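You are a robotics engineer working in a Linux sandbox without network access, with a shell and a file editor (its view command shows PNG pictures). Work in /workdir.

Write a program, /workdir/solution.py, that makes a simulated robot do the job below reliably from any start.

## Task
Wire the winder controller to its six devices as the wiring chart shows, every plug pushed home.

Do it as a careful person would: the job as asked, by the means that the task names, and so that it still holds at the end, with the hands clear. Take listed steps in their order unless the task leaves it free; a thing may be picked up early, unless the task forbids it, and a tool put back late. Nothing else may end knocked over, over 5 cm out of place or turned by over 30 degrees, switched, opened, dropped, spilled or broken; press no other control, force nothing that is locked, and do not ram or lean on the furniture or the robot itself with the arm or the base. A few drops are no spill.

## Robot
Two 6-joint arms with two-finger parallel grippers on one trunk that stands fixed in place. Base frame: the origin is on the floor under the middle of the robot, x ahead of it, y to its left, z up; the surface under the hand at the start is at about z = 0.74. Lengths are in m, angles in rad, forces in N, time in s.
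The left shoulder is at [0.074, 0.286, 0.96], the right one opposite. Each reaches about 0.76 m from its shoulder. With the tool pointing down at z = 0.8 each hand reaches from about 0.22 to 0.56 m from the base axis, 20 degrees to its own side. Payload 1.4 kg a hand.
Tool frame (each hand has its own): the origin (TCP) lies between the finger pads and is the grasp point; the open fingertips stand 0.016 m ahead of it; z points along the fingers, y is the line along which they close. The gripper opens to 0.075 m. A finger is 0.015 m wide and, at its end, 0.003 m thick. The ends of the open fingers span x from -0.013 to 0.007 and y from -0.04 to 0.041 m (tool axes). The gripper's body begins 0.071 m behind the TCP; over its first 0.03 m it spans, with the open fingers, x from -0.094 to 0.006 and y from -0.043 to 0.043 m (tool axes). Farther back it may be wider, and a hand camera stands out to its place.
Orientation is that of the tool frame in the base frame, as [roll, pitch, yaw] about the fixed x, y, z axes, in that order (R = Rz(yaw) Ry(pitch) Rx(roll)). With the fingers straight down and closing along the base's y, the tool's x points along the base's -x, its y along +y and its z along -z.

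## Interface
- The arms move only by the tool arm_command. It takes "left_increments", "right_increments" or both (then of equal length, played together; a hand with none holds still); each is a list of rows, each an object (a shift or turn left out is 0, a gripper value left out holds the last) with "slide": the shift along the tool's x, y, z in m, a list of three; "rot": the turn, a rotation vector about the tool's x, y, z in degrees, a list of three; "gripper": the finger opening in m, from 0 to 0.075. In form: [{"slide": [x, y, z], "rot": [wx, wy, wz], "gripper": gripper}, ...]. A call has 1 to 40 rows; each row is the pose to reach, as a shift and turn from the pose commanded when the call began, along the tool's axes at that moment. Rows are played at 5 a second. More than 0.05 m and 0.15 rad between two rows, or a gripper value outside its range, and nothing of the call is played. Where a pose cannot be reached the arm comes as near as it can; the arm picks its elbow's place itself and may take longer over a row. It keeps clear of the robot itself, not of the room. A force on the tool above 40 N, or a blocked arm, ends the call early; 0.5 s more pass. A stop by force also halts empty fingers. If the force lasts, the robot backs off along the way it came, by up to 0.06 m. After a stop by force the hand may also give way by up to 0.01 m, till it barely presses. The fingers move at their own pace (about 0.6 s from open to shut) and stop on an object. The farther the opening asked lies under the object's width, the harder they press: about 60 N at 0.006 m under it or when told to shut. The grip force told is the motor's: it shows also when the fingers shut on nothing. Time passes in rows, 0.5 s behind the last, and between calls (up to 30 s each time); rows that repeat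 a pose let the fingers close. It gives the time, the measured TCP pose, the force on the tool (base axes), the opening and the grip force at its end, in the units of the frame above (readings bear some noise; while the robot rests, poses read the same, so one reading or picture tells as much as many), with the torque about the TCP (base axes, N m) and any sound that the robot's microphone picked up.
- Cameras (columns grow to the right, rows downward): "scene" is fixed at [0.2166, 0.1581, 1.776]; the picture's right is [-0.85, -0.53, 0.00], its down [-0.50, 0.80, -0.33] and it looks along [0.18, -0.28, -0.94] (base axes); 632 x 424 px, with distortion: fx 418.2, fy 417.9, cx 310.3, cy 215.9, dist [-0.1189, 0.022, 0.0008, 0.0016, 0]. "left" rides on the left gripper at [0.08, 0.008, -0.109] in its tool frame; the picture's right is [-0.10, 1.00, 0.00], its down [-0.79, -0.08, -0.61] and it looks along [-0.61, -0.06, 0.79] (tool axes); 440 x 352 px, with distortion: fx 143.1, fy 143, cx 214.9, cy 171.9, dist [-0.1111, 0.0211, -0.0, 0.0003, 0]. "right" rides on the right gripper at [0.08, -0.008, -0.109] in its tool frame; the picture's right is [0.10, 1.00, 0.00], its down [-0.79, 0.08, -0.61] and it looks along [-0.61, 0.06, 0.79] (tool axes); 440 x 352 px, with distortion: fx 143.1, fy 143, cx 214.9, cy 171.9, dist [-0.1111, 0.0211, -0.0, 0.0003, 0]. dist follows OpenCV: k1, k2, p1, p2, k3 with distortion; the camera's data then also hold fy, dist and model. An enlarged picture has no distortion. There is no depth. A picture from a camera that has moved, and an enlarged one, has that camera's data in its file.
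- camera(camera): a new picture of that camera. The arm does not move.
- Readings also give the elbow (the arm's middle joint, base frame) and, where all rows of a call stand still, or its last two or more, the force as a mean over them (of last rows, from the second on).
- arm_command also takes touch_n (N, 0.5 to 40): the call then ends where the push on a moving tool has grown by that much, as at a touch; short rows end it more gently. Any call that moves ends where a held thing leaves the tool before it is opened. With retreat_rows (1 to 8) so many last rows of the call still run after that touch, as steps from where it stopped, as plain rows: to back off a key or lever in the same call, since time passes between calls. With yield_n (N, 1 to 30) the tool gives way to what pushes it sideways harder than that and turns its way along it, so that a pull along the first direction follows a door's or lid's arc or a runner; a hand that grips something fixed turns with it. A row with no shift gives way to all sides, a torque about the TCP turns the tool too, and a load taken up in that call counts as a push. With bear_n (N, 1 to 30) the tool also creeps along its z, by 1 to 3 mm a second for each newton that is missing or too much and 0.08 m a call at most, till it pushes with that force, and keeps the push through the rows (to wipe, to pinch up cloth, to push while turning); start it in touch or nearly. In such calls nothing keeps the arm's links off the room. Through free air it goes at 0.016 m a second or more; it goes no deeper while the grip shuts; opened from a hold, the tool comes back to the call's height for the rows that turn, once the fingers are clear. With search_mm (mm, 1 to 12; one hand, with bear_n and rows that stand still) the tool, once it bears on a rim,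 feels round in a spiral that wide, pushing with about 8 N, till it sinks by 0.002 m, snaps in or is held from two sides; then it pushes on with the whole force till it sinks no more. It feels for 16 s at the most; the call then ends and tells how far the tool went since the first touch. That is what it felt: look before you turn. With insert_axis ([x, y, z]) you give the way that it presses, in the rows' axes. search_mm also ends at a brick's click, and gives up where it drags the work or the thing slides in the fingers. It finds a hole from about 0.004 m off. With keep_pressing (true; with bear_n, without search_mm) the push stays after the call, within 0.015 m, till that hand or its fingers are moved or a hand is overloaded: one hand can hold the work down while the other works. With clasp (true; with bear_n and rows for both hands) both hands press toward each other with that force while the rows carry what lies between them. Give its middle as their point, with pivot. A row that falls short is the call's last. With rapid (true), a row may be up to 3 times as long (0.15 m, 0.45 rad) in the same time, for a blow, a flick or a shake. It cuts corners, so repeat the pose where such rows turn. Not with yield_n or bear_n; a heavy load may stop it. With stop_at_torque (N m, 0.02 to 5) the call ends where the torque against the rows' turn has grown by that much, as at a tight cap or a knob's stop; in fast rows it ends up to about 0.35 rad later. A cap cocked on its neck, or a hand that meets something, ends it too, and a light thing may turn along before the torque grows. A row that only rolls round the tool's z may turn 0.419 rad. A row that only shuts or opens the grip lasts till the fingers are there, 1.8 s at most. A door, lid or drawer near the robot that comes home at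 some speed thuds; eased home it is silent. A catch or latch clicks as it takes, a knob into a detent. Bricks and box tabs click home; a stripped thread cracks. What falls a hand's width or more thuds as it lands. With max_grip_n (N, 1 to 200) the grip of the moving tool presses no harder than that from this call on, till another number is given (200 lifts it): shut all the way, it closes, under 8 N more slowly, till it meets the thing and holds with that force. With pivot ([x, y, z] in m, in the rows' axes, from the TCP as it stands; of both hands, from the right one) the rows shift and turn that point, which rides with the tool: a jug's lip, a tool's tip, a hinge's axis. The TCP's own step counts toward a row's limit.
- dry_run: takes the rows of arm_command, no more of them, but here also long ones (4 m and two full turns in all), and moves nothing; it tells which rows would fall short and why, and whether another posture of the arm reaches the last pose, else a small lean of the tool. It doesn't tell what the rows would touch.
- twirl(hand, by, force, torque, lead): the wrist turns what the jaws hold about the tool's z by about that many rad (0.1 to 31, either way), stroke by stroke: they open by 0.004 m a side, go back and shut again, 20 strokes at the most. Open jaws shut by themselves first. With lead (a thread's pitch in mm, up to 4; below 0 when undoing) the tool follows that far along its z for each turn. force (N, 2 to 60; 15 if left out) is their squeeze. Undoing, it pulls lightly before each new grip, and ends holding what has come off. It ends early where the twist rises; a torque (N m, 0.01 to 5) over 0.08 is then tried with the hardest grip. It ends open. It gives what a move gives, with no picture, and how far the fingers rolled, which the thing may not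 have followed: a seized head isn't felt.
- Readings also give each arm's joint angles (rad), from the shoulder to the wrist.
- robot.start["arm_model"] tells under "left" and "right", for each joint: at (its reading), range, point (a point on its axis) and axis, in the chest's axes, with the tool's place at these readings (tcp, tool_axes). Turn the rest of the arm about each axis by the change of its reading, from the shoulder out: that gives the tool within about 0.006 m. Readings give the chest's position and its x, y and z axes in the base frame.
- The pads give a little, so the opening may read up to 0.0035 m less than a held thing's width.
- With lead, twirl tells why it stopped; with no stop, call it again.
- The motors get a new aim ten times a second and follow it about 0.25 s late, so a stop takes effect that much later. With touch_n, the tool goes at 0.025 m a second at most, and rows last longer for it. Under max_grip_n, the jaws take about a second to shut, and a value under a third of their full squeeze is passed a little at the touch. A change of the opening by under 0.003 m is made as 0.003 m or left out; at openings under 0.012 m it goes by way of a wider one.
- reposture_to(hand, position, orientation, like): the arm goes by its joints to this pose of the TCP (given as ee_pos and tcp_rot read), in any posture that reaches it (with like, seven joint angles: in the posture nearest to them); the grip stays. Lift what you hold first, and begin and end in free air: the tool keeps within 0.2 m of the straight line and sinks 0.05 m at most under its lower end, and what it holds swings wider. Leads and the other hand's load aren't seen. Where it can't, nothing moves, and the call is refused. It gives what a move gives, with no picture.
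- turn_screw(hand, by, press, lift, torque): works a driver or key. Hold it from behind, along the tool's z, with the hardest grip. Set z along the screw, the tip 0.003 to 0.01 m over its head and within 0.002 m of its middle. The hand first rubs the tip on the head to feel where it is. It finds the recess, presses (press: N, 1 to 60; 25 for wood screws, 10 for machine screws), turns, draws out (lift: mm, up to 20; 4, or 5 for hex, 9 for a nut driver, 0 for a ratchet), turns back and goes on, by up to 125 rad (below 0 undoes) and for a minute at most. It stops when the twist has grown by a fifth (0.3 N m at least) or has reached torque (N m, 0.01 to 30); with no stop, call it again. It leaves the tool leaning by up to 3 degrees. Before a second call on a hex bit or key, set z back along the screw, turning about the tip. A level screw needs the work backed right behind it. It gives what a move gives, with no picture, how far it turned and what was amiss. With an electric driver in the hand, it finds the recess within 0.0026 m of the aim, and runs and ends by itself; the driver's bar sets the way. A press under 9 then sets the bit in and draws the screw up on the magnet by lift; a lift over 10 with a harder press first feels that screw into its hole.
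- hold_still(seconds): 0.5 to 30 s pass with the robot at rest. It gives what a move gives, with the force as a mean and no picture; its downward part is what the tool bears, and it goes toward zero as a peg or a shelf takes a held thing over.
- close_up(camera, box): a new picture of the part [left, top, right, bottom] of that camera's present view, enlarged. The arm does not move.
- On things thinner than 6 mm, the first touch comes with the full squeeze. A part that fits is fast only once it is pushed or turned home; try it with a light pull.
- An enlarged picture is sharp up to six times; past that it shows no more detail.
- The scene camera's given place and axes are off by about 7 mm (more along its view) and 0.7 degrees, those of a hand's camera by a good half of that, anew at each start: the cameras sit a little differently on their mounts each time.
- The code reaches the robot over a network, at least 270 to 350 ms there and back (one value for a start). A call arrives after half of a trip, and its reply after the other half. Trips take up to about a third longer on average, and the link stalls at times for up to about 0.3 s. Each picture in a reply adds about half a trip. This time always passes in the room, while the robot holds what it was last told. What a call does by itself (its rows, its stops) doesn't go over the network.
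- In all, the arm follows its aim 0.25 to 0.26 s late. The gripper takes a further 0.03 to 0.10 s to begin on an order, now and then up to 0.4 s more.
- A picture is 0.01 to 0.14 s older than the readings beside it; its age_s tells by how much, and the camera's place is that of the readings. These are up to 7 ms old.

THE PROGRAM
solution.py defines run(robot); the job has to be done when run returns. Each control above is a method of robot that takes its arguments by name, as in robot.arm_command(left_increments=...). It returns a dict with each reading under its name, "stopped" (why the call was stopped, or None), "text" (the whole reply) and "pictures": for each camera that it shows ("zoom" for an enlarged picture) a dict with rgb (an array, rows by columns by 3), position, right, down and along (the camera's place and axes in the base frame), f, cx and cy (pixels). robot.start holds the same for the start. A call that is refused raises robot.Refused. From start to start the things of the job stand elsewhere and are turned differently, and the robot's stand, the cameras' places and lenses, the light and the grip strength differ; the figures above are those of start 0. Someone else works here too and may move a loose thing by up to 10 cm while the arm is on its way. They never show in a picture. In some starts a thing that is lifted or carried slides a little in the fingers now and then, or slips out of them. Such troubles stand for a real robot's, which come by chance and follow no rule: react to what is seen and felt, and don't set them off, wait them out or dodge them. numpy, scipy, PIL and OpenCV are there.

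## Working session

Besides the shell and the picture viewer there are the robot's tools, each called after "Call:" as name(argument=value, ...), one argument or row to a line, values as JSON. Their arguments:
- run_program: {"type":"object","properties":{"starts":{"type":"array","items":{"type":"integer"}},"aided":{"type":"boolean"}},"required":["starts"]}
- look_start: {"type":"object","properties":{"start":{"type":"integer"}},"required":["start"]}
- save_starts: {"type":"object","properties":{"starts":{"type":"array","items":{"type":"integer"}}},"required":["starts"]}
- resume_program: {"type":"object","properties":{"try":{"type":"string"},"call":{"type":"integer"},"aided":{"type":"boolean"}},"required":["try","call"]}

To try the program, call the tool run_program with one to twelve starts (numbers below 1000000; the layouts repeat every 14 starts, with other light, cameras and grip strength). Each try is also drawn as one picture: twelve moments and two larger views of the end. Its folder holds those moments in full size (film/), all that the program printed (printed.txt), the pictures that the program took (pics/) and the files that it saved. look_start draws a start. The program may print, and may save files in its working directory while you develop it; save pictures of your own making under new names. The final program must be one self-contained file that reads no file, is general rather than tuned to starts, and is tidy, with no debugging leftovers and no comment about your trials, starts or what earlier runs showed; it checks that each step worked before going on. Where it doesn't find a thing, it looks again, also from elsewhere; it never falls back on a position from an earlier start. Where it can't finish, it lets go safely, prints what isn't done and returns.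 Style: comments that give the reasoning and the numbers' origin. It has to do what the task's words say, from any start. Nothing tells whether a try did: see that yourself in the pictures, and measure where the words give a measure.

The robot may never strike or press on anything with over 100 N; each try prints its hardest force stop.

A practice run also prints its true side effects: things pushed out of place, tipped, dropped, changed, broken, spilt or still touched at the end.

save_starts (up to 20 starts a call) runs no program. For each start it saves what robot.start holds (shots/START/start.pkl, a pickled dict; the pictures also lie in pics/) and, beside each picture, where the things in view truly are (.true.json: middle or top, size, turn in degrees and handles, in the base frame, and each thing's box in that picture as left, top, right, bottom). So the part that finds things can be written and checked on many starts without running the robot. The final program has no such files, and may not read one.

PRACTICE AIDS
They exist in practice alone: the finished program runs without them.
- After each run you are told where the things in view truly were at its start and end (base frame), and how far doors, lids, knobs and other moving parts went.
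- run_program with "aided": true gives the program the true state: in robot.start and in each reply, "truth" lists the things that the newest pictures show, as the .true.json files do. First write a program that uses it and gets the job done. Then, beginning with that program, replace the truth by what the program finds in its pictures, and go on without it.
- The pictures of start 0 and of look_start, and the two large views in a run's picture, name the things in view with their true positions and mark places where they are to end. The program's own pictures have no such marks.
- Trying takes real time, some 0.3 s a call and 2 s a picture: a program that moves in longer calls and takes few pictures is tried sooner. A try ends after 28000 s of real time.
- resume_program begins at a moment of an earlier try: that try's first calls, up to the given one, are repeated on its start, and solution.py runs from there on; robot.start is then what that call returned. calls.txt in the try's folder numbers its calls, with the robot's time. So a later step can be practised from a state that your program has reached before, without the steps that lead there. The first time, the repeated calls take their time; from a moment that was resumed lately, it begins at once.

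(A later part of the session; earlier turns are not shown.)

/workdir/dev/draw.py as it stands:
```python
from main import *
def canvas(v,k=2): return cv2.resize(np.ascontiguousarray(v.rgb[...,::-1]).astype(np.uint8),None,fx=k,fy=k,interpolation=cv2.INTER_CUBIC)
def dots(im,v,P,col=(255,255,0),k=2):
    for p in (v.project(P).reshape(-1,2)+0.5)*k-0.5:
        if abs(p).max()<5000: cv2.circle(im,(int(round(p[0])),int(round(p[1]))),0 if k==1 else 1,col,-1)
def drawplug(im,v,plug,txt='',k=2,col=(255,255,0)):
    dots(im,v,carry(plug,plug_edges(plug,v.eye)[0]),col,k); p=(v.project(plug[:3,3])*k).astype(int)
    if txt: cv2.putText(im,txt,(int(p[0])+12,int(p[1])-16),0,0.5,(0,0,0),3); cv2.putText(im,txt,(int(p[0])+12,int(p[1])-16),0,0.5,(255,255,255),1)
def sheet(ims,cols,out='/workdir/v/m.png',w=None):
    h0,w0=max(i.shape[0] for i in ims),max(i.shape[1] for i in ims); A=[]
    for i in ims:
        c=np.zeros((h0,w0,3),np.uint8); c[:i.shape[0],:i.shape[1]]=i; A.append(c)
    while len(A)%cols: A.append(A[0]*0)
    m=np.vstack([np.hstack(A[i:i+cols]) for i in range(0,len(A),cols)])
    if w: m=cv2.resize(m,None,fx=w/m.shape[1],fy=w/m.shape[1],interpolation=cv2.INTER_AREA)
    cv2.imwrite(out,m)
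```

```bash
cd /workdir; cat src/30_rings.py src/35_cell.py src/40_plugs.py
```

```text
# ---- Sockets -----------------------------------------------------------------------------
CIRCLE = np.linspace(0, 2 * math.pi, 48, endpoint=False)


def ellipse_points(ellipse, scale):
    """Points round an OpenCV ellipse; scale may be an array, which adds a first axis."""
    middle, (a, b), angle = ellipse
    spokes = np.column_stack([a / 2 * np.cos(CIRCLE), b / 2 * np.sin(CIRCLE)]) @ turn(UP, rad(angle))[:2, :2].T
    return middle + np.multiply.outer(scale, spokes)


def ellipse_misfit(ellipse, points):
    middle, (a, b), angle = ellipse
    local = (points - middle) @ turn(UP, rad(angle))[:2, :2]
    return np.abs(np.hypot(local[:, 0] * 2 / a, local[:, 1] * 2 / b) - 1)


def ring_kind(grey, ellipse):
    """+1 for a controller's ring, -1 for a device's, else 0.

    The controller's is dark from 0.70 of its radius outward, on a light panel and round a dark hole.
    A device's is light from 0.52 of its radius outward, on a darker face and round a dark middle.
    """
    hole, middle, inner, band, outer, rim, round_about = sample(
        grey, ellipse_points(ellipse, np.array([0.3, 0.43, 0.58, 0.76, 0.85, 1.09, 1.17])))
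    if (np.mean(round_about > 1.4 * outer + 5) > 0.9 and np.mean(inner > 1.2 * outer + 5) > 0.85
            and np.median(hole) < 0.8 * np.median(inner)):
        return 1
    if (np.mean(band > 1.1 * rim + 5) > 0.8 and np.mean(band > 1.2 * middle + 5) > 0.9
            and np.median(inner) > 0.75 * np.median(band) and np.median(band) > 60):
        return -1
    return 0


def circle_pose(rays):
    """Middle and the two possible normals of the unit circle on whose cone the rays lie."""
    mean = unit(rays.mean(0))
    across = unit(np.cross(mean, ACROSS))
    axes = np.array([across, np.cross(mean, across), mean])
    local = rays @ axes.T
    size = local[:, 0].std()
    x, y = local[:, 0] / local[:, 2] / size, local[:, 1] / local[:, 2] / size
    a, b, c, d, e, f = np.linalg.svd(np.column_stack([x * x, x * y, y * y, x, y, np.ones_like(x)]))[2][-1]
    cone = np.array([[a, b / 2, d / 2 * size], [b / 2, c, e / 2 * size], [d / 2 * size, e / 2 * size, f * size ** 2]])
    (low, mid, high), vectors = np.linalg.eigh(cone * np.sign(a))
    if not low < 0 < mid:
        return []
    along, wide = vectors[:, 0] * np.sign(vectors[2, 0]), vectors[:, 2]
    g, h = math.sqrt((high - mid) / (high - low)), math.sqrt((mid - low) / (high - low))
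    return [((s * g * low * wide + h * high * along) @ axes / math.sqrt(-high * low), (s * g * wide + h * along) @ axes)
            for s in (1, -1)]


def find_rings(view):
    """Whole socket rings in a picture: (row, middle, inward normal), the last two in the camera's axes."""
    # The blue channel parts the white rings from the yellow device too.
    grey = cv2.GaussianBlur(view.rgb @ np.float32([0.2, 0.2, 0.6]), (0, 0), 0.7)
    found = []
    for threshold in range(25, 215, 12):
        for contour in cv2.findContours((grey > threshold).astype(np.uint8), cv2.RETR_LIST, cv2.CHAIN_APPROX_NONE)[0]:
            if 28 < len(contour) < 1000:
                ellipse = cv2.fitEllipse(contour)
                short, long = sorted(ellipse[1])
                if short > max(9, 0.35 * long) and \
                        ellipse_misfit(ellipse, contour[:, 0]).max() * short / 2 < 1 + 0.02 * short:
                    found.append((ring_kind(grey, ellipse), ellipse))
    rings, taken = [], []
    # The light inside of a controller's ring looks like a device's ring, so the controller's come first.
    for kind, ellipse in sorted((item for item in found if item[0]), key=lambda item: -item[0]):
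        if any(math.dist(ellipse[0], other) < min(ellipse[1]) / 2 for other in taken):
            continue
        taken.append(ellipse[0])
        for _ in range(2):
            spokes = ellipse_points(ellipse, np.linspace(0.84, 1.16, 33))
            slope = kind * np.gradient(sample(grey, spokes), axis=0)
            weight = np.maximum(slope - 0.5 * slope.max(0), 0)[..., None] + 1e-9
            edge = (spokes * weight).sum(0) / weight.sum(0)
            keep = np.ones(len(edge), bool)
            for _ in range(3):
                ellipse = cv2.fitEllipse(edge[keep].astype(np.float32))
                misfit = ellipse_misfit(ellipse, edge)
                keep = misfit < max(3 * np.median(misfit), 0.005)
        poses = circle_pose(view.rays(edge[keep]))
        if not poses or not view.inside(edge, 2).all():
            continue
        # Sockets are level, which settles the normal; where it points tells the row.
        middle, normal = min(poses, key=lambda item: abs(view.camera[2, :3] @ item[1]))
        inward = view.camera[:3, :3] @ normal
        row = "controller" if inward[0] > 0.8 else "left" if inward[1] > 0.8 else "right" if inward[1] < -0.8 else None
        if row and (kind > 0) == (row == "controller") and abs(inward[2]) < 0.25:
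            middle = middle * RING_RADIUS[row]
            if abs(carry(view.camera, middle)[2] - SOCKET_Z) < 0.045:
                rings.append((row, middle, normal))
    return rings


def find_apexes(views):
    """Lines of sight to the two fingertips, from pictures of them before different backgrounds."""
    view = views[0]
    light = np.max([cv2.GaussianBlur(other.rgb.max(2), (0, 0), 0.8) for other in views], 0)
    apexes = carry(view.tool, finger_apexes(view.width))
    millimetre = 0.001 / view.pixel_size(apexes[0])
    # The fingers are the dark things that come in from the picture's lower edge.
    finger, background = np.percentile(light, [5, 60])
    dark = cv2.morphologyEx((light < finger + 0.25 * (background - finger)).astype(np.uint8), cv2.MORPH_OPEN,
                            np.ones((3, 3)))
    labels = cv2.connectedComponents(dark)[1]
    rows, columns = np.nonzero(np.isin(labels, labels[-1]) & (dark > 0))
    pixels = []
    for column, row in view.project(apexes):
        near = np.hypot(columns - column, rows - row) < 15 * millimetre
        if not near.any():
            return None
        end = near & (rows < rows[near].min() + 1.5 * millimetre)
        pixels.append([columns[end].mean(), rows[near].min() - 0.5])
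    return view.rays(pixels)


class Cell:
    """The twelve sockets, fitted together with both arms' errors to all rings seen.

    A row of sockets is a straight level line, given by its middle's x and y and its inward heading, and by
    how much blur changes its rings' size.
    """

    def __init__(self, arms):
        self.arms = arms
        self.rows, self.views, self.apexes = {}, [], {}

    def row_frame(self, row):
        x, y, heading, _ = self.rows[row]
        return pose(turn(UP, heading), [x, y, SOCKET_Z])

    def sockets(self, row):
        """Socket frames (x inward) from left to right, as one faces them."""
        places = ((ROW_COUNT[row] - 1) / 2 - np.arange(ROW_COUNT[row])) * ROW_PITCH[row]
        return self.row_frame(row) @ pose(np.eye(3), np.outer(places, ACROSS))

    def add(self, view):
        """Takes in the rings of a view; tells the rows that it shows whole."""
        view.rings, whole = find_rings(view), []
        for row, count in ROW_COUNT.items():
            rings = [ring for ring in view.rings if ring[0] == row]
            if len(rings) == count:
                whole.append(row)
                middle, normal = np.mean([ring[1:] for ring in rings], 0)
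                self.rows.setdefault(row, [*carry(view.camera, middle)[:2], heading_of(view.camera[:3, :3] @ normal), 0])
        self.views.append(view)
        return whole

    def sightings(self, arm, partial):
        """(view, row, socket, middle, normal) for each ring whose socket is certain."""
        found = []
        for view in (view for view in self.views if view.arm is arm):
            for row in self.rows:
                sockets = self.sockets(row)
                rings = sorted((ring for ring in view.rings if ring[0] == row),
                               key=lambda ring: -carry(view.camera, ring[1]) @ sockets[0, :3, 1])
                for k, (_, middle, normal) in enumerate(rings):
                    distances = norm(sockets[:, :3, 3] - carry(view.camera, middle))
                    if len(rings) == len(sockets):
                        found.append((view, row, k, middle, normal))
                    elif partial and distances.min() < 0.02:
                        found.append((view, row, distances.argmin(), middle, normal))
        return found

    def misfits(self, numbers, seen):
        """Takes the numbers on. The unit is a usual misfit: 0.5 mm across the line of sight, 2 mm along it, 2 degrees."""
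        *errors, rows = np.split(numbers, len(USUAL_ERROR) * np.arange(1, len(self.arms) + 1))
        self.rows = dict(zip(self.rows, rows.reshape(-1, 4)))
        for arm, error in zip(self.arms, errors):
            arm.take_error(error)
        frames = {row: self.sockets(row) for row in self.rows}
        parts = [(error - USUAL_ERROR) / ERROR_SPREAD for error in errors]
        parts.append(np.array([row[3] for row in self.rows.values()]) / 0.01)
        for arm, (*state, rows, sockets, middles, normals) in seen.items():
            cameras = arm.corrected(*state) @ arm.mount_error
            local = inverse(cameras) @ [frames[row][k] for row, k in zip(rows, sockets)]
            miss, sight = local[:, :3, 3] - middles * [[1 + self.rows[row][3]] for row in rows], unit(middles)
            parts += [(miss - 0.75 * sight * dot(sight, miss)[:, None]) / 0.0005, np.cross(local[:, :3, 0], normals) / rad(2)]
        for arm, (apexes, rays) in self.apexes.items():
            parts.append((unit(carry(inverse(arm.camera_in_tool), apexes)) - rays) / 0.001)
        return np.concatenate([part.ravel() for part in parts])

    def fit(self):
        """Whole rows first, as they need no calibration to be told apart; then all rings. Gives the rms misfit."""
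        for partial in (False, True):
            seen = {arm: [np.array(column) for column in zip(*((*view.state, *rest) for view, *rest in found))]
                    for arm in self.arms if (found := self.sightings(arm, partial))}
            numbers = fit_numbers(lambda numbers: self.misfits(numbers, seen),
                                  np.concatenate([*(arm.error for arm in self.arms), *self.rows.values()]), 5)
            misfits = self.misfits(numbers, seen)
            for view in self.views:
                view.arm.place(view)
        return float(np.sqrt(np.mean(misfits ** 2)))


# ---- Plugs in pictures -------------------------------------------------------------------
# Hue and half its range, in degrees; the bench is green, at about 140.
HUES = {"red": (358, 13), "orange": (23, 11), "yellow": (49, 14), "blue": (213, 20), "purple": (272, 33)}
COLOURS = [*HUES, "white"]
# The plug's radius along its axis, the cord included, for telling what it hides.
PROFILE = np.array([(-0.05, CORD_RADIUS + 0.001), (TAIL, CONE_RADII[0]), (BARREL_REAR - 1e-5, CONE_RADII[1]),
                    (BARREL_REAR, BARREL_RADIUS), (BARREL_FRONT, BARREL_RADIUS), (BARREL_FRONT + 1e-5, NUT_RADIUS),
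                    (NUT_FRONT, NUT_RADIUS), (NUT_FRONT + 1e-5, PIN_RADIUS), (PIN_TIP, PIN_RADIUS)])


def colour_masks(rgb):
    """Which pixels have each lead's colour, and which the grey of metal or the bench's green."""
    hue, saturation, value = cv2.split(cv2.cvtColor(cv2.GaussianBlur(rgb, (0, 0), 0.8) / 255, cv2.COLOR_RGB2HSV))
    masks = {name: (np.abs((hue - middle + 180) % 360 - 180) < half) & (saturation > 0.3) & (value > 0.15)
             for name, (middle, half) in HUES.items()}
    masks["bench"] = (np.abs(hue - 140) < 30) & (saturation > 0.3)
    bench = np.median(value[masks["bench"]]) if masks["bench"].any() else 0.5
    masks["grey"] = (saturation < 0.3) & (value > 0.5 * bench)
    masks["white"] = (saturation < 0.22) & (value > 1.2 * bench)
    return masks


def hull_mask(view, solids, margin=0):
    """The pixels covered by convex solids, each given by its corners."""
    mask = np.zeros(view.rgb.shape[:2], np.uint8)
    for corners in solids:
        if (carry(inverse(view.camera), corners)[:, 2] > 0.02).all():
            cv2.fillConvexPoly(mask, cv2.convexHull(np.round(view.project(corners)).astype(np.int32)), 1)
    return cv2.dilate(mask, np.ones((2 * margin + 1,) * 2)) > 0


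def finger_mask(view, margin=2):
    sections = carry(view.tool, finger_sections(view.width))
    return hull_mask(view, np.concatenate([sections[:, 1:], sections[:, :-1]], 2).reshape(-1, 8, 3), margin)


def pick_pixels(view, mask, pixels, outside=False):
    rows, columns = (np.clip(np.round(pixels[..., k]).astype(int), 0, mask.shape[1 - k] - 1) for k in (1, 0))
    return np.where(view.inside(pixels), mask[rows, columns], outside)


def facing(plug, eye):
    """The plug's frame, rolled so that its z points toward the eye."""
    axis = plug[..., :3, 0]
    across = unit(np.cross(eye - plug[..., :3, 3], axis))
    return pose(np.stack([axis, across, np.cross(axis, across)], -1), plug[..., :3, 3])


def surface(along, radius, angles):
    """Points round the axis in a facing frame; angle 0 faces the eye."""
    along, radius, angles = np.broadcast_arrays(np.reshape(along, (-1, 1)), np.reshape(radius, (-1, 1)), angles)
    return np.stack([along, radius * np.sin(angles), radius * np.cos(angles)], -1).reshape(-1, 3)


PROBES = {"barrel": surface([-0.015, -0.01, -0.005, 0, 0.005], BARREL_RADIUS, np.radians([-50, 0, 50])),
          "cone": surface([-0.031, -0.026, -0.022], [CORD_RADIUS, 0.004, 0.005], [0.0]),
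          "nut": surface([0.0105, 0.014], NUT_RADIUS, np.radians([-45, 0, 45])),
          "pin": surface([0.02, 0.025], PIN_RADIUS, [0.0]),
          "beside": surface([-0.027, -0.014, -0.005, 0.004], [0.0095, 0.011, 0.011, 0.011], np.radians([-90, 90]))}


def plug_likeness(view, colour, plugs):
    """0 to 1 for each of the poses: a coloured barrel and cone, a grey nut and pin, and nothing like it beside."""
    frames = facing(plugs, view.eye)[..., None, :, :]
    pixels = {part: view.project(carry(frames, points)) for part, points in PROBES.items()}
    light = {part: sample(view.rgb[..., 1], pixels[part]) for part in pixels}
    score = 1.0
    for part, where in pixels.items():
        coloured = pick_pixels(view, view.masks[colour], where)
        if colour == "white" and part != "barrel":     # the nut is a duller white
            coloured &= light[part] > 0.83 * np.median(light["barrel"], -1, keepdims=True)
        good = {"barrel": coloured, "cone": coloured, "beside": ~coloured}.get(
            part, pick_pixels(view, view.masks["grey"], where) & ~coloured)
        shown = ~pick_pixels(view, view.masks["fingers"], where, outside=True)
        # A hidden probe counts as half a hit.
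        share = np.where(shown, good, 0.5).mean(-1)
        score = score * {"barrel": share ** 2, "cone": 0.5 + share / 2, "pin": 0.7 + 0.3 * share}.get(part, share)
    return score


def masks_of(view):
    if not hasattr(view, "masks"):
        view.masks = dict(colour_masks(view.rgb), fingers=finger_mask(view) if hasattr(view, "tool") else None)
    return view.masks


def find_plugs(view, colour, hidden):
    """Plugs of a colour that lie on the bench, as (likeness, frame); hidden masks the pixels of other things."""
    mask = cv2.morphologyEx((masks_of(view)[colour] & ~hidden).astype(np.uint8), cv2.MORPH_CLOSE, np.ones((3, 3)))
    depth = cv2.distanceTransform(mask, cv2.DIST_L2, 5)
    rows, columns = np.nonzero((depth > 2.5) & (depth == cv2.dilate(depth, np.ones((5, 5)))))
    places = view.on_level(np.column_stack([columns, rows]), LYING_Z)
    radii = depth[rows, columns] * view.pixel_size(places)
    found, tried = [], []
    for k in np.argsort(-radii):
        # A barrel is 8 mm in radius, a cord 2; farther off than 0.55 m a plug is too small to judge.
        if (0.005 < radii[k] < 0.013 and norm(places[k] - view.eye) < 0.55
                and all(norm(places[k] - other) > 0.007 for other in tried)):
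            tried.append(places[k])
            axes = level(np.radians(np.arange(0, 360, 7.5)))[:, None]
            plugs = frame(places[k] + axes * np.linspace(-0.006, 0.016, 12)[:, None], axes).reshape(-1, 4, 4)
            scores = plug_likeness(view, colour, plugs)
            best = plugs[scores > 0.97 * scores.max()] if scores.max() > 0.3 else []
            if len(best):
                found.append((scores.max(), frame(best[:, :3, 3].mean(0), unit(best[:, :3, 0].mean(0)))))
    plugs = []
    for score, plug in sorted(found, key=lambda item: -item[0]):
        if all(norm(plug[:3, 3] - other[:3, 3]) > 0.016 for _, other in plugs):
            plugs.append((score, plug))
    return plugs


def alike(plug, other):
    """Whether two sightings are of a plug that hasn't moved, within what a view from above can tell."""
    distance, angle = gap(plug, other)
    return distance < 0.015 and angle < rad(20)


def plug_edges(plug, eye):
    """Points on the edges of a plug that the eye can see, and points just beyond them along those edges."""
    seen_from = facing(plug, eye)
    eye = carry(inverse(seen_from), eye)
    points, ahead = [], []
    for first, last, count in ((1, 2, 5), (3, 4, 12), (5, 6, 3), (7, 8, 4)):       # outlines of the four parts
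        along, radius = np.linspace(PROFILE[first], PROFILE[last], count + 2).T
        slope = (radius[-1] - radius[0]) / (along[-1] - along[0])
        angle = math.acos(np.clip((radius[0] + slope * (eye[0] - along[0])) / eye[2], -1, 1))
        points.append(surface(along[1:-1], radius[1:-1], [-angle, angle]))
        ahead.append(surface(along[2:], radius[2:], [-angle, angle]))
    for along, radius in ((BARREL_REAR, BARREL_RADIUS), (BARREL_FRONT, BARREL_RADIUS if eye[0] < 0 else NUT_RADIUS),
                          (NUT_FRONT, NUT_RADIUS), (PIN_TIP - 0.0007, PIN_RADIUS - 0.0002)):
        points.append(surface(along, radius, CIRCLE))
        ahead.append(surface(along, radius, CIRCLE + 0.02))
    points, ahead = np.concatenate(points), np.concatenate(ahead)
    sight = points + unit(eye - points) * np.arange(0.001, 0.04, 0.001)[:, None, None]
    seen = (norm(sight[..., 1:]) > np.interp(sight[..., 0], *PROFILE.T, right=0) - 0.0001).all(0)
    local = inverse(plug) @ seen_from
    return carry(local, points[seen]), carry(local, ahead[seen])


def fit_plug(view, plug, expected, spread):
    """Fits a plug's frame to the edges in a view; also gives the share of its edges that were found.

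    It is drawn toward the expected frame, by the spread of the shift (x, y, z) and the turn (y, z) in that frame.
    """
    image = cv2.GaussianBlur(view.rgb, (0, 0), 0.7)
    millimetre = 0.001 / view.pixel_size(plug[:3, 3])

    def moved(numbers):
        return expected @ pose(turn(np.r_[0, numbers[3:]]), numbers[:3])

    start = inverse(expected) @ plug
    numbers, share = np.r_[start[:3, 3], -math.asin(start[2, 0]), heading_of(start[:3, 0])], 0.0
    for reach in (2.5, 2.0, 1.5, 1.0, 0.8, 0.8):   # mm to each side of where an edge should be
        points, ahead = plug_edges(moved(numbers), view.eye)
        pixels = view.project(carry(moved(numbers), points))
        normals = unit(view.project(carry(moved(numbers), ahead)) - pixels) @ [[0, 1], [-1, 0]]
        shown = ~pick_pixels(view, masks_of(view)["fingers"], pixels, outside=True)
        if shown.sum() < 25:
            return plug, 0.0
        points, pixels, normals = points[shown], pixels[shown], normals[shown]
        steps = np.linspace(-1, 1, 41)[:, None] * max(reach * millimetre, 2.0)
        strength = norm(np.gradient(sample(image, pixels + steps[..., None] * normals), steps[:, 0], axis=0))
        # The strongest change of colour across the edge counts, a near one more than a far one.
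        peak = (strength * (1 - 0.5 * (steps / steps[-1]) ** 2)).argmax(0)
        height = np.take_along_axis(strength, peak[None], 0)[0]
        weight = (np.abs(steps - steps[peak, 0]) < 2) * np.maximum(strength - 0.7 * height, 0) + 1e-9
        offsets = (steps * weight).sum(0) / weight.sum(0) / millimetre
        trust = np.clip(height / 8, 0, 1) * (peak % 40 > 0)
        slopes = np.column_stack([dot(view.project(carry(moved(numbers + 1e-5 * change), points)) - pixels, normals)
                                  for change in np.eye(5)]) / 1e-5 / millimetre
        step = np.zeros(5)
        for _ in range(6):
            # Neighbouring points err together, so each counts as less sure (0.6 mm) than it is.
            weight = trust / (1 + ((offsets - slopes @ step) / (0.35 * reach)) ** 2) / 0.6 ** 2
            step = np.linalg.solve((slopes.T * weight) @ slopes + np.diag(spread ** -2.0),
                                   (slopes.T * weight) @ offsets - numbers / spread ** 2)
        numbers = numbers + step
        share = np.mean((np.abs(offsets - slopes @ step) < max(0.45, 0.7 / millimetre)) & (trust > 0.4))
    return moved(numbers), float(share)


def fit_lying(view, plug):
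    # It may rest on a cord or a base plate, and the arm's calibration is good to about 2 mm.
    lying = frame(np.r_[plug[:2, 3], LYING_Z], level(heading_of(plug[:3, 0])))
    return fit_plug(view, plug, lying, np.array([0.02, 0.02, 0.002, 0.04, 0.5]))


def plug_solids(plug, margin=0.0005):
    """Corners of convex solids that cover a plug: pin, nut and barrel, cone and the start of the cord."""
    parts = ((NUT_FRONT, PIN_TIP, PIN_RADIUS), (BARREL_REAR, NUT_FRONT, NUT_RADIUS), (-0.04, BARREL_REAR, CONE_RADII[1]))
    return [carry(plug, surface([rear, front], radius + margin, CIRCLE[::3])) for rear, front, radius in parts]


def fit_socket(view, row, socket, hidden):
    """A socket's frame shifted within its face onto the ring as seen, and the correlation (up to 1)."""
    step, half, play = 0.0002, 100, 30             # a patch 40 mm across that may be shifted by 6 mm
    z, y = np.mgrid[-half - play:half + play + 1, -half - play:half + play + 1] * step
    radius = np.hypot(y, z)
    # The light parts: round the hole and outside the controller's dark ring, or the device's white ring.
    light = ((radius > 0.0056) & (radius < 0.0096) | (radius > RING_RADIUS[row]) if row == "controller"
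             else (radius > 0.0094) & (radius < RING_RADIUS[row]))
    pattern = cv2.GaussianBlur(light.astype(np.float32), (0, 0), 2)
    y, z, radius = (grid[play:-play, play:-play] for grid in (y, z, radius))
    pixels = view.project(carry(socket, np.stack([0 * y, y, z], -1)))
    shown = (~pick_pixels(view, hidden, pixels, outside=True) & (radius < half * step)).astype(np.float32)
    if shown.mean() < 0.05:
        return socket, 0.0
    patch = np.log(sample(view.rgb @ np.float32([0.2, 0.2, 0.6]), pixels) + 25).astype(np.float32)
    scores = np.nan_to_num(cv2.matchTemplate(pattern, patch, cv2.TM_CCOEFF_NORMED, mask=shown), posinf=0)
    best = np.unravel_index(scores.argmax(), scores.shape)
    return socket @ pose(np.eye(3), [0, (play - best[1]) * step, (play - best[0]) * step]), float(scores.max())
```

```bash
cd /workdir; cat dev/exp.py dev/devrun.py dev/build.sh dev/ck.py dev/rec.py; cat runs/020_start0/solution.py; cat solution.py; ls runs
```

```text
from devrun import *
def setup(robot,run,ckf,call,off,name,viewi,side='right'):
    robot=rec.Rec(robot); rec.quiet()
    J=fresh(ck.load(f'/workdir/runs/{run}/{ckf}',robot)); robot.n=call
    C=rec.load(f'/workdir/runs/{run}/calls.pkl'); arm=getattr(J,side)
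    prev=[c for c in C[1:call-off+1] if c[0]=='arm_command' and side+'_increments' in c[1]]
    rows=prev[-1][1][side+'_increments']; arm.note(prev[-1][2]); arm.waiting=[]
    P=[pose(turn(np.radians(x['rot'])),x['slide']) for x in rows]; base=arm.reading@inverse(P[-1]); Q=arm.chain.solve(np.array([base@p for p in P]))[0]
    arm.going=np.zeros(6)
    for d in np.diff(Q,axis=0): arm.going=np.clip(arm.going+d/0.01,-1,1)
    arm.take_bearings(); arm.parked=False
    V=rec.load(f'/workdir/runs/{run}/views.pkl')[viewi]; held=inverse(V[3])@V[7]['plug']; socket=V[7]['socket']
    return robot,J,arm,held,socket
class X:
    def __init__(s,robot,J,arm,held,socket,colour,row):
        s.__dict__.update(locals())
    def at(s,depth,twist=0,pitch=0,yaw=0):
        r=turn(UP,rad(yaw))@turn(ACROSS,rad(pitch))@turn(AHEAD,rad(twist))
        return s.socket@pose(r,[depth/1000,0,0])@back_by(PIN_TIP)@inverse(s.held)
    def state(s,tag):
        arm=s.arm; P=inverse(s.socket)@arm.tool@s.held
        print(tag,"tip",np.round(carry(P,PIN_TIP*AHEAD)*1000,1),"rot",np.round(np.degrees(turn_vector(P[:3,:3])),1),"F",np.round(arm.force@s.socket[:3,:3],1),'M',np.round(np.array(arm.reply[arm.side+'_torque'])@s.socket[:3,:3],2),arm.heard,(arm.hitch or "")[:60],'t',arm.reply['time'])
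    def press(s,rows,tag=''):
        arm=s.arm; path=arm.solve(np.array([s.at(r[0],*r[2:]) for r in rows]))
        arm.add(path,winding=arm.winding(path,s.held[:3,3],np.outer([r[1] for r in rows],s.socket[:3,0])))
        arm.play(); s.state(f'{tag} {rows[-1]}')
        return 'snap' in arm.heard
    def see(s,tag,take=True):
        arm=s.arm; keep=arm.command.copy()
        held,view=s.J.held_plug(arm,s.colour,s.held,s.socket[:3,3]); plug=view.tool@held
        seen,score=fit_socket(view,s.row,s.socket,finger_mask(view)|hull_mask(view,plug_solids(plug),1))
        print('   socket',np.round((inverse(s.socket)@seen)[:3,3]*1000,1),f'{score:.2f}','tip vs seen',np.round(carry(inverse(seen)@plug,PIN_TIP*AHEAD)*1000,1)); DEBUG(view,tag,plug=plug,socket=seen)
        if take: s.held,s.socket=held,seen
        else: arm.command=keep
    def truth(s):
        r=s.robot.camera(camera='scene')
        print('      truth',[(t['centre'],t['yaw'],t['tilt']) for t in r.get('truth',[]) if t['name']==s.colour+' plug' and norm(np.array(t['centre'])-s.socket[:3,3])<0.06])
import sys
sys.path.insert(0,'/workdir/dev')
import main
from main import *
import rec,pickle,ck
np.set_printoptions(precision=4,suppress=True,linewidth=250)
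_f=[None]
def DEBUG(v,tag,**k):
    if _f[0] is None: _f[0]=open('views.pkl','wb')
    pickle.dump((tag,v.rgb.astype(np.uint8),v.camera,v.tool,v.f,v.centre,v.width,k),_f[0]); _f[0].flush()
main.DEBUG=DEBUG
CH={'yellow':(0,'left',2),'orange':(1,'left',0),'purple':(2,'left',1),'white':(3,'right',0),'blue':(4,'right',1),'red':(5,'right',2)}
WIRING={c:(('controller',k),(row,j)) for c,(k,row,j) in CH.items()}
FILMING=[False]
def FILM(job,tag):
    if FILMING[0]:
        r=job.robot.camera(camera='scene'); print('   film',tag,[(t['name'],t['centre']) for t in r.get('truth',[]) if FILMING[0] in t['name']])
main.FILM=FILM
def fresh(J):
    from collections import Counter
    for k,v in dict(cords={},wiring=WIRING,pushes={},misses=[],setbacks=Counter()).items():
        if not hasattr(J,k): setattr(J,k,v)
    return J
#!/bin/sh
cd /workdir; cat src/*.py > dev/main.py
import pickle,os,numpy as np
def save(job,name):
    r=job.robot; job.robot=None
    for a in job.arms: a.robot=None
    views=job.cell.views; job.cell.views=[]
    pickle.dump(job,open(name+'.ck','wb')); job.cell.views=views
    job.robot=r
    for a in job.arms: a.robot=r
    print('checkpoint',name,'after call',getattr(r,'n',None))
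def load(path,robot):
    job=pickle.load(open(path,'rb')); job.robot=robot
    for a in job.arms: a.robot=robot
    return job
import pickle,sys,time,zlib
class Rec:
    """Records every call and reply."""
    def __init__(s,robot,name='calls.pkl'):
        s._r=robot; s.start=robot.start; s.Refused=robot.Refused; s.n=0; s._f=open(name,'wb'); pickle.dump(('start',{},robot.start,0),s._f)
    def __getattr__(s,k):
        if k.startswith('__'): raise AttributeError(k)
        def f(**kw):
            t=time.time(); r=getattr(s._r,k)(**kw); s.n+=1
            pickle.dump((k,kw,r,time.time()-t),s._f); s._f.flush(); return r
        return f
def load(path):
    out=[]; f=open(path,'rb')
    while True:
        try: out.append(pickle.load(f))
        except Exception: return out
def quiet():
    sys.stdout=open('log.txt','w',buffering=1)
import sys
sys.path.insert(0,'/workdir/dev')
from devrun import *
def run(robot):
    robot=rec.Rec(robot); rec.quiet()
    J=Job(robot); J.wiring=WIRING
    J.survey()
    for v in J.cell.views: DEBUG(v,'survey',rows=J.cell.rows)
    F=J.cell.row_frame('controller')
    v=J.view_of(J.left,carry(F,[0.2,0,0.09]),heading_of(F[:3,0]),rad(55),0.42,2)
    if v is not None: DEBUG(v,'chart',rows=J.cell.rows)
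    ck.save(J,'survey')
    for k in range(24):
        if len(J.seated)==12: break
        try:
            if not J.step(): print('nothing to do'); break
        except Trouble as t:
            print('TROUBLE',t); J.recover()
        for a in J.arms: a.arrive()
        ck.save(J,f's{k}')
    print('seated',len(J.seated),J.seated)
    for row,side in (('right',0),('controller',-0.09),('controller',0.09),('left',0)):
        F=J.cell.row_frame(row)
        for arm in sorted(J.arms,key=lambda a:a.parked):
            v=J.view_of(arm,carry(F,[-0.01,side,0]),heading_of(F[:3,0]),rad(35),0.27,2.6)
            if v is not None: DEBUG(v,'inspect',rows=J.cell.rows); break
    for a in J.arms:
        if not a.parked: J.park(a)
import sys,time
sys.path.insert(0,'/workdir/dev')
from devrun import *
def run(robot):
    robot=rec.Rec(robot); rec.quiet()
    J=Job(robot); J.park(J.left); out=[]
    def probe(arm,tilt,heading,y,z,roll=0):
        xs=np.arange(0.42,0.03,-0.01)
        tools=pose(turn(level(rad(heading)),rad(roll))@tool_axes(rad(heading),rad(tilt)),[[xx,y,z] for xx in xs])
        ok=arm.room(inverse(inverse(arm.base_error))@tools)>0.0
        if not ok.any(): return
        first=ok.argmax(); tools=tools[first:]; ok=ok[first:]; tools=tools[:ok.argmin() if not ok.all() else None]
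        steps=inverse(arm.command)@tools
        try: r=robot.dry_run(**{arm.side+'_increments':[{'slide':t[:3,3].tolist(),'rot':np.degrees(turn_vector(t[:3,:3])).tolist()} for t in steps]})['text']
        except robot.Refused as e: r='REFUSED '+str(e)
        out.append((arm.side,tools,r)); pickle.dump(out,open('probe.pkl','wb'))
        print(arm.side,tilt,heading,y,z,roll,'x0',round(tools[0,0,3],2),'x1',round(tools[-1,0,3],2),r[r.find('(row'):][:110] if '(row' in r else r[:100])
    a=J.right
    for tilt in (0,20,35,45):
        for z in (0.75,0.8,0.88): probe(a,tilt,0,-0.1,z)
    for y in (-0.45,-0.3,-0.2,0.05,0.15):
        for heading in (-90,-45,0,45,90): probe(a,35,heading,y,0.75)
    for y in (-0.3,-0.05):
        for heading in (-135,-90,90,135): probe(a,5,heading,y,0.75)
    for z in (0.95,1.05,1.15):
        for tilt in (10,40): probe(a,tilt,0,-0.05,z)
002_start0
003_start0
004_start0
004_start3
005_start0
006_start0
006_start8
007_start0
007_start3
007_start5
007_start9
008_start10
008_start2
009_start0
010_start0
011_start0
012_start0
013_start0
014_start0
015_start0
015_start5
016_start0
017_start0
018_start0
019_start0
020_start0
020_start5
021_start0
022_start0
```

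```bash
cd /workdir; cat runs/021_start0/solution.py; cat runs/021_start0/log.txt; cat dev/t45.py; cat dev/t44.py; cat dev/showv.py
```

```text
import sys
sys.path.insert(0,'/workdir/dev')
from exp import *
def run(robot):
    robot,J,arm,held,socket=setup(robot,'020_start0','s0.ck',55,0,('controller',5),18)
    x=X(robot,J,arm,held,socket,'red','controller')
    x.see('first'); x.truth()
    x.press([(-5,0),(-2.5,0)]); arm.take_bearings(); x.truth()
    x.press([(-0.5,0),(1.5,0),(1.5,0)]); x.truth(); x.see('touch',False)
    tw=[0,6,12,6,0,-6,-12,-6]
    x.press([(1+0.25*k,min(8,3+k),tw[k%8]) for k in range(9)],'enter'); x.truth(); x.see('enter',False)
    for force in (18,23,28):
        if x.press([(1+0.75*k,min(force,10+3*k),tw[k%8]) for k in range(13)]+[(10,10),(10,3)],'drive'): break
        x.truth(); x.see('drive',False)
    x.truth(); x.see('end',False)
    # where would the arm meet the body?
    arm.follow([arm.end]); arm.play()
    out=[]
    for tilt,heading,y in [(35,0,0.0),(35,0,-0.1),(35,45,0.0)]:
        tools=pose(tool_axes(rad(heading),rad(tilt)),[[xx,y,0.76] for xx in np.arange(0.44,0.1,-0.01)])
        steps=inverse(arm.command)@tools
        r=robot.dry_run(right_increments=[{'slide':t[:3,3].tolist(),'rot':np.degrees(turn_vector(t[:3,:3])).tolist()} for t in steps])
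        print(tilt,heading,y,r['text'])
  in hand [0.1 0.  0. ] [-0.  -0.1  0.1] 0.85 0.0149
   socket [ 0.   0.2 -0.2] 0.98 tip vs seen [-6.6  2.6 -1.7]
      truth [([0.537, -0.248, 0.779], -90.0, 90)]
 (-2.5, 0) tip [-2.9 -0.2 -0.4] rot [-0.1 -0.1  0.1] F [-6.6 -0.2  2.1] M [ 0.03 -0.08 -0.06]   t 127.6
      truth [([0.541, -0.25, 0.781], -90.0, 89)]
 (1.5, 0) tip [-0.9 -0.8 -0.2] rot [ 0.2  0.5 -0. ] F [-3.8  0.1  1.1] M [-0.03 -0.09  0.05]   t 129.7
      truth [([0.543, -0.251, 0.781], -90.0, 89)]
  in hand [ 0.8  0.1 -0.1] [ 0.  -0.7  0.1] 0.86 0.0149
   socket [0.  0.  0.4] 0.99 tip vs seen [ 0.3 -0.5 -0.2]
enter (3.0, 8, 0) tip [ 4.  -0.6  2.9] rot [0.4 0.4 0.1] F [-1.1  1.3  0.7] M [-0.12  0.09  0.  ]   t 133.5
      truth [([0.546, -0.25, 0.783], -90.0, 89)]
  in hand [-0.5 -0.2  1.7] [ 0.  -4.2 -0.4] 0.77 0.0149
   socket [-0.  -0.8  2.2] 0.99 tip vs seen [ 4.  -0.1  4.2]
drive (10, 3) tip [ 7.  -0.6  1.8] rot [0.2 1.1 0.2] F [-6.2  0.2  1.9] M [ 0.05 -0.08 -0.02]   t 138.8
      truth [([0.55, -0.25, 0.783], -90.0, 88)]
  in hand [0.6 0.  0.5] [ 0.  -2.   0.1] 0.79 0.0149
   socket [-0.  -0.8  1. ] 0.99 tip vs seen [8.  0.2 2.1]
drive (10, 3) tip [10.9 -0.1  2. ] rot [0.2 0.3 0.1] F [ 0.6 -0.1  2.3] M [ 0.09  0.07 -0.05] snap  t 144.4
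      truth [([0.554, -0.25, 0.782], -90.0, 89)]
  in hand [ 0.6  0.  -0. ] [ 0.  -0.6  0.2] 0.98 0.0149
   socket [ 0.  -0.4  1. ] 0.99 tip vs seen [11.9  0.2  0.9]
35 0 0.0 right hand would fall short: row 14, 15, 16, 17, 18, 19, 20, 21, 22, 23, 24, 25, 26, 27, 28, 29, 30, 31, 32, 33, 34 (row 14: the arm would meet the robot's body; short by 0.008 m and 0.0 rad; no clear posture reaches the last pose from here)
35 0 -0.1 right hand would fall short: row 14, 15, 16, 17, 18, 19, 20, 21, 22, 23, 24, 25, 26, 27, 28, 29, 30, 31, 32, 33, 34 (row 14: the arm would meet the robot's body; short by 0.009 m and 0.0 rad; no clear posture reaches the last pose from here)
35 45 0.0 right hand would fall short: row 18, 19, 20, 21, 22, 23, 24, 25, 26, 27, 28, 29, 30, 31, 32, 33, 34 (row 18: the arm would meet the robot's body; short by 0.004 m and 0.0 rad; no clear posture reaches the last pose from here)
import sys; sys.path.insert(0,'/workdir/dev')
from devrun import *
from showv import mk
import time
for run in ('020_start0','020_start5'):
    J=ck.load(f'runs/{run}/s23.ck',None)
    for r in rec.load(f'runs/{run}/views.pkl'):
        if r[0]!='inspect': continue
        v=mk(r)[1]; masks_of(v)
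        for colour,names in WIRING.items():
            for name in names:
                S=J.socket(name)
                if not v.inside(v.project(carry(S,[[0,0,0],[-0.05,0,0]])),25).all(): continue
                t=time.time()
                seen,score=fit_socket(v,name[0],S,finger_mask(v)|hull_mask(v,plug_solids(seat(S),0.001)+plug_solids(seat(S)@back_by(0.008),0.001),1))
                plugs=seat(seen)@back_by(np.arange(-0.003,0.0131,0.001)); like=plug_likeness(v,colour,plugs)
                start=plugs[like>0.97*like.max()].mean(0)
                p,share=fit_plug(v,start,seat(seen),np.array([0.01,0.0004,0.0004,0.02,0.02]))
                print(run,name,colour,name in J.seated,'sock',np.round((inverse(S)@seen)[1:3,3]*1000,1),f'{score:.2f} like {like.max():.2f} at {(inverse(seat(seen))@start)[0,3]*1000:.1f} fit',np.round((inverse(seat(seen))@p)[:3,3]*1000,1),f'{share:.2f} {time.time()-t:.2f}s')
import sys; sys.path.insert(0,'/workdir/dev')
from devrun import *
from showv import mk
L=[]
for run in ('020_start0','020_start5'):
    V=rec.load(f'runs/{run}/views.pkl'); J=ck.load(f'runs/{run}/survey.ck',None)
    views=[mk(v)[1] for v in V[:9]]
    labels={(row,k):[t for v in views if norm(v.eye-S[:3,3])<0.4 and (t:=device_label(v,S))] for row in ('left','right') for k,S in enumerate(J.cell.sockets(row))}
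    print({k:[round(t[1],1) for t in v] for k,v in labels.items()}); L.append(labels)
ims=[np.hstack([t[0]/t[0].max() for t in (v*4)[:4]]) for l in L for v in l.values()]
for k in range(14):
    s=pickle.load(open(f'shots/{k}/start.pkl','rb')); v=View(s['pictures']['scene'])
    R=list(chart_readings(v,np.array([0.72,-0.05,0.9]))); print(k,len(R))
    import io,contextlib
    b=io.StringIO()
    with contextlib.redirect_stdout(b): w=match_chart(R,L[k%2])
    print('   ',w==WIRING if w else None,b.getvalue().split('\n')[3:4])
    if R: ims.append(np.hstack([t[0]/t[0].max() for t in R[3][1][2:]]))
cv2.imwrite('v/m.png',cv2.resize(255-255*np.vstack([np.pad(i,((2,2),(0,0))) for i in ims]),None,fx=2,fy=2).astype(np.uint8))
import sys,pickle; sys.path.insert(0,'/workdir/dev')
from draw import *
BGR=dict(red=(80,80,255),orange=(0,160,255),yellow=(0,255,255),blue=(255,180,80),purple=(255,80,255),white=(255,255,255))
def mk(rec):
    tag,rgb,cam,tool,f,c,w,k=rec
    v=View.__new__(View); v.rgb=rgb.astype(np.float32); v.camera,v.tool,v.f,v.centre,v.width,v.dist=cam,tool,f,c,w,np.zeros(5); return tag,v,k
def show(recs,cols=3,w=1600,out='/workdir/v/m.png'):
    ims=[]
    for r in recs:
        tag,v,k=mk(r); im=canvas(v)
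        if 'plug' in k: drawplug(im,v,k['plug'])
        if 'socket' in k:
            for r_ in (0.0056,0.0094,0.0132,0.0177): dots(im,v,carry(k['socket'],surface(0,r_,CIRCLE)),(255,0,255))
        for c,P in k.get('cords',{}).items():
            if len(P):
                G=P.copy(); G[:,2]=BENCH_Z; dots(im,v,G[P[:,2]>RAISED_Z],BGR[c]); dots(im,v,P,(0,0,0))
        for c,L in k.get('lying',{}).items():
            for p in L: drawplug(im,v,p,c[0])
        for p in k.get('crossings',[]): cv2.circle(im,tuple(int(x) for x in v.project(p)*2),25,(0,0,255),2)
        cv2.putText(im,tag,(5,25),0,0.9,(255,255,0),2); ims.append(im)
    sheet(ims,cols,out,w)
if __name__=='__main__':
    import rec; V=rec.load(sys.argv[1]); a=sys.argv[2:]; V=[(f'{i} '+v[0],*v[1:]) for i,v in enumerate(V)]
    sel=a[1] if len(a)>1 else ':'
    V=V[slice(*[int(x) if x else None for x in sel.split(':')])] if ':' in sel else [V[int(x)] for x in sel.split(',')] if sel[0].isdigit() else [v for v in V if sel in v[0]]
    if len(a)>2: V=V[slice(*[int(x) if x else None for x in a[2].split(':')])]
    show(V,int(a[0]) if a else 3,w=int(a[3]) if len(a)>3 else 1600)
```

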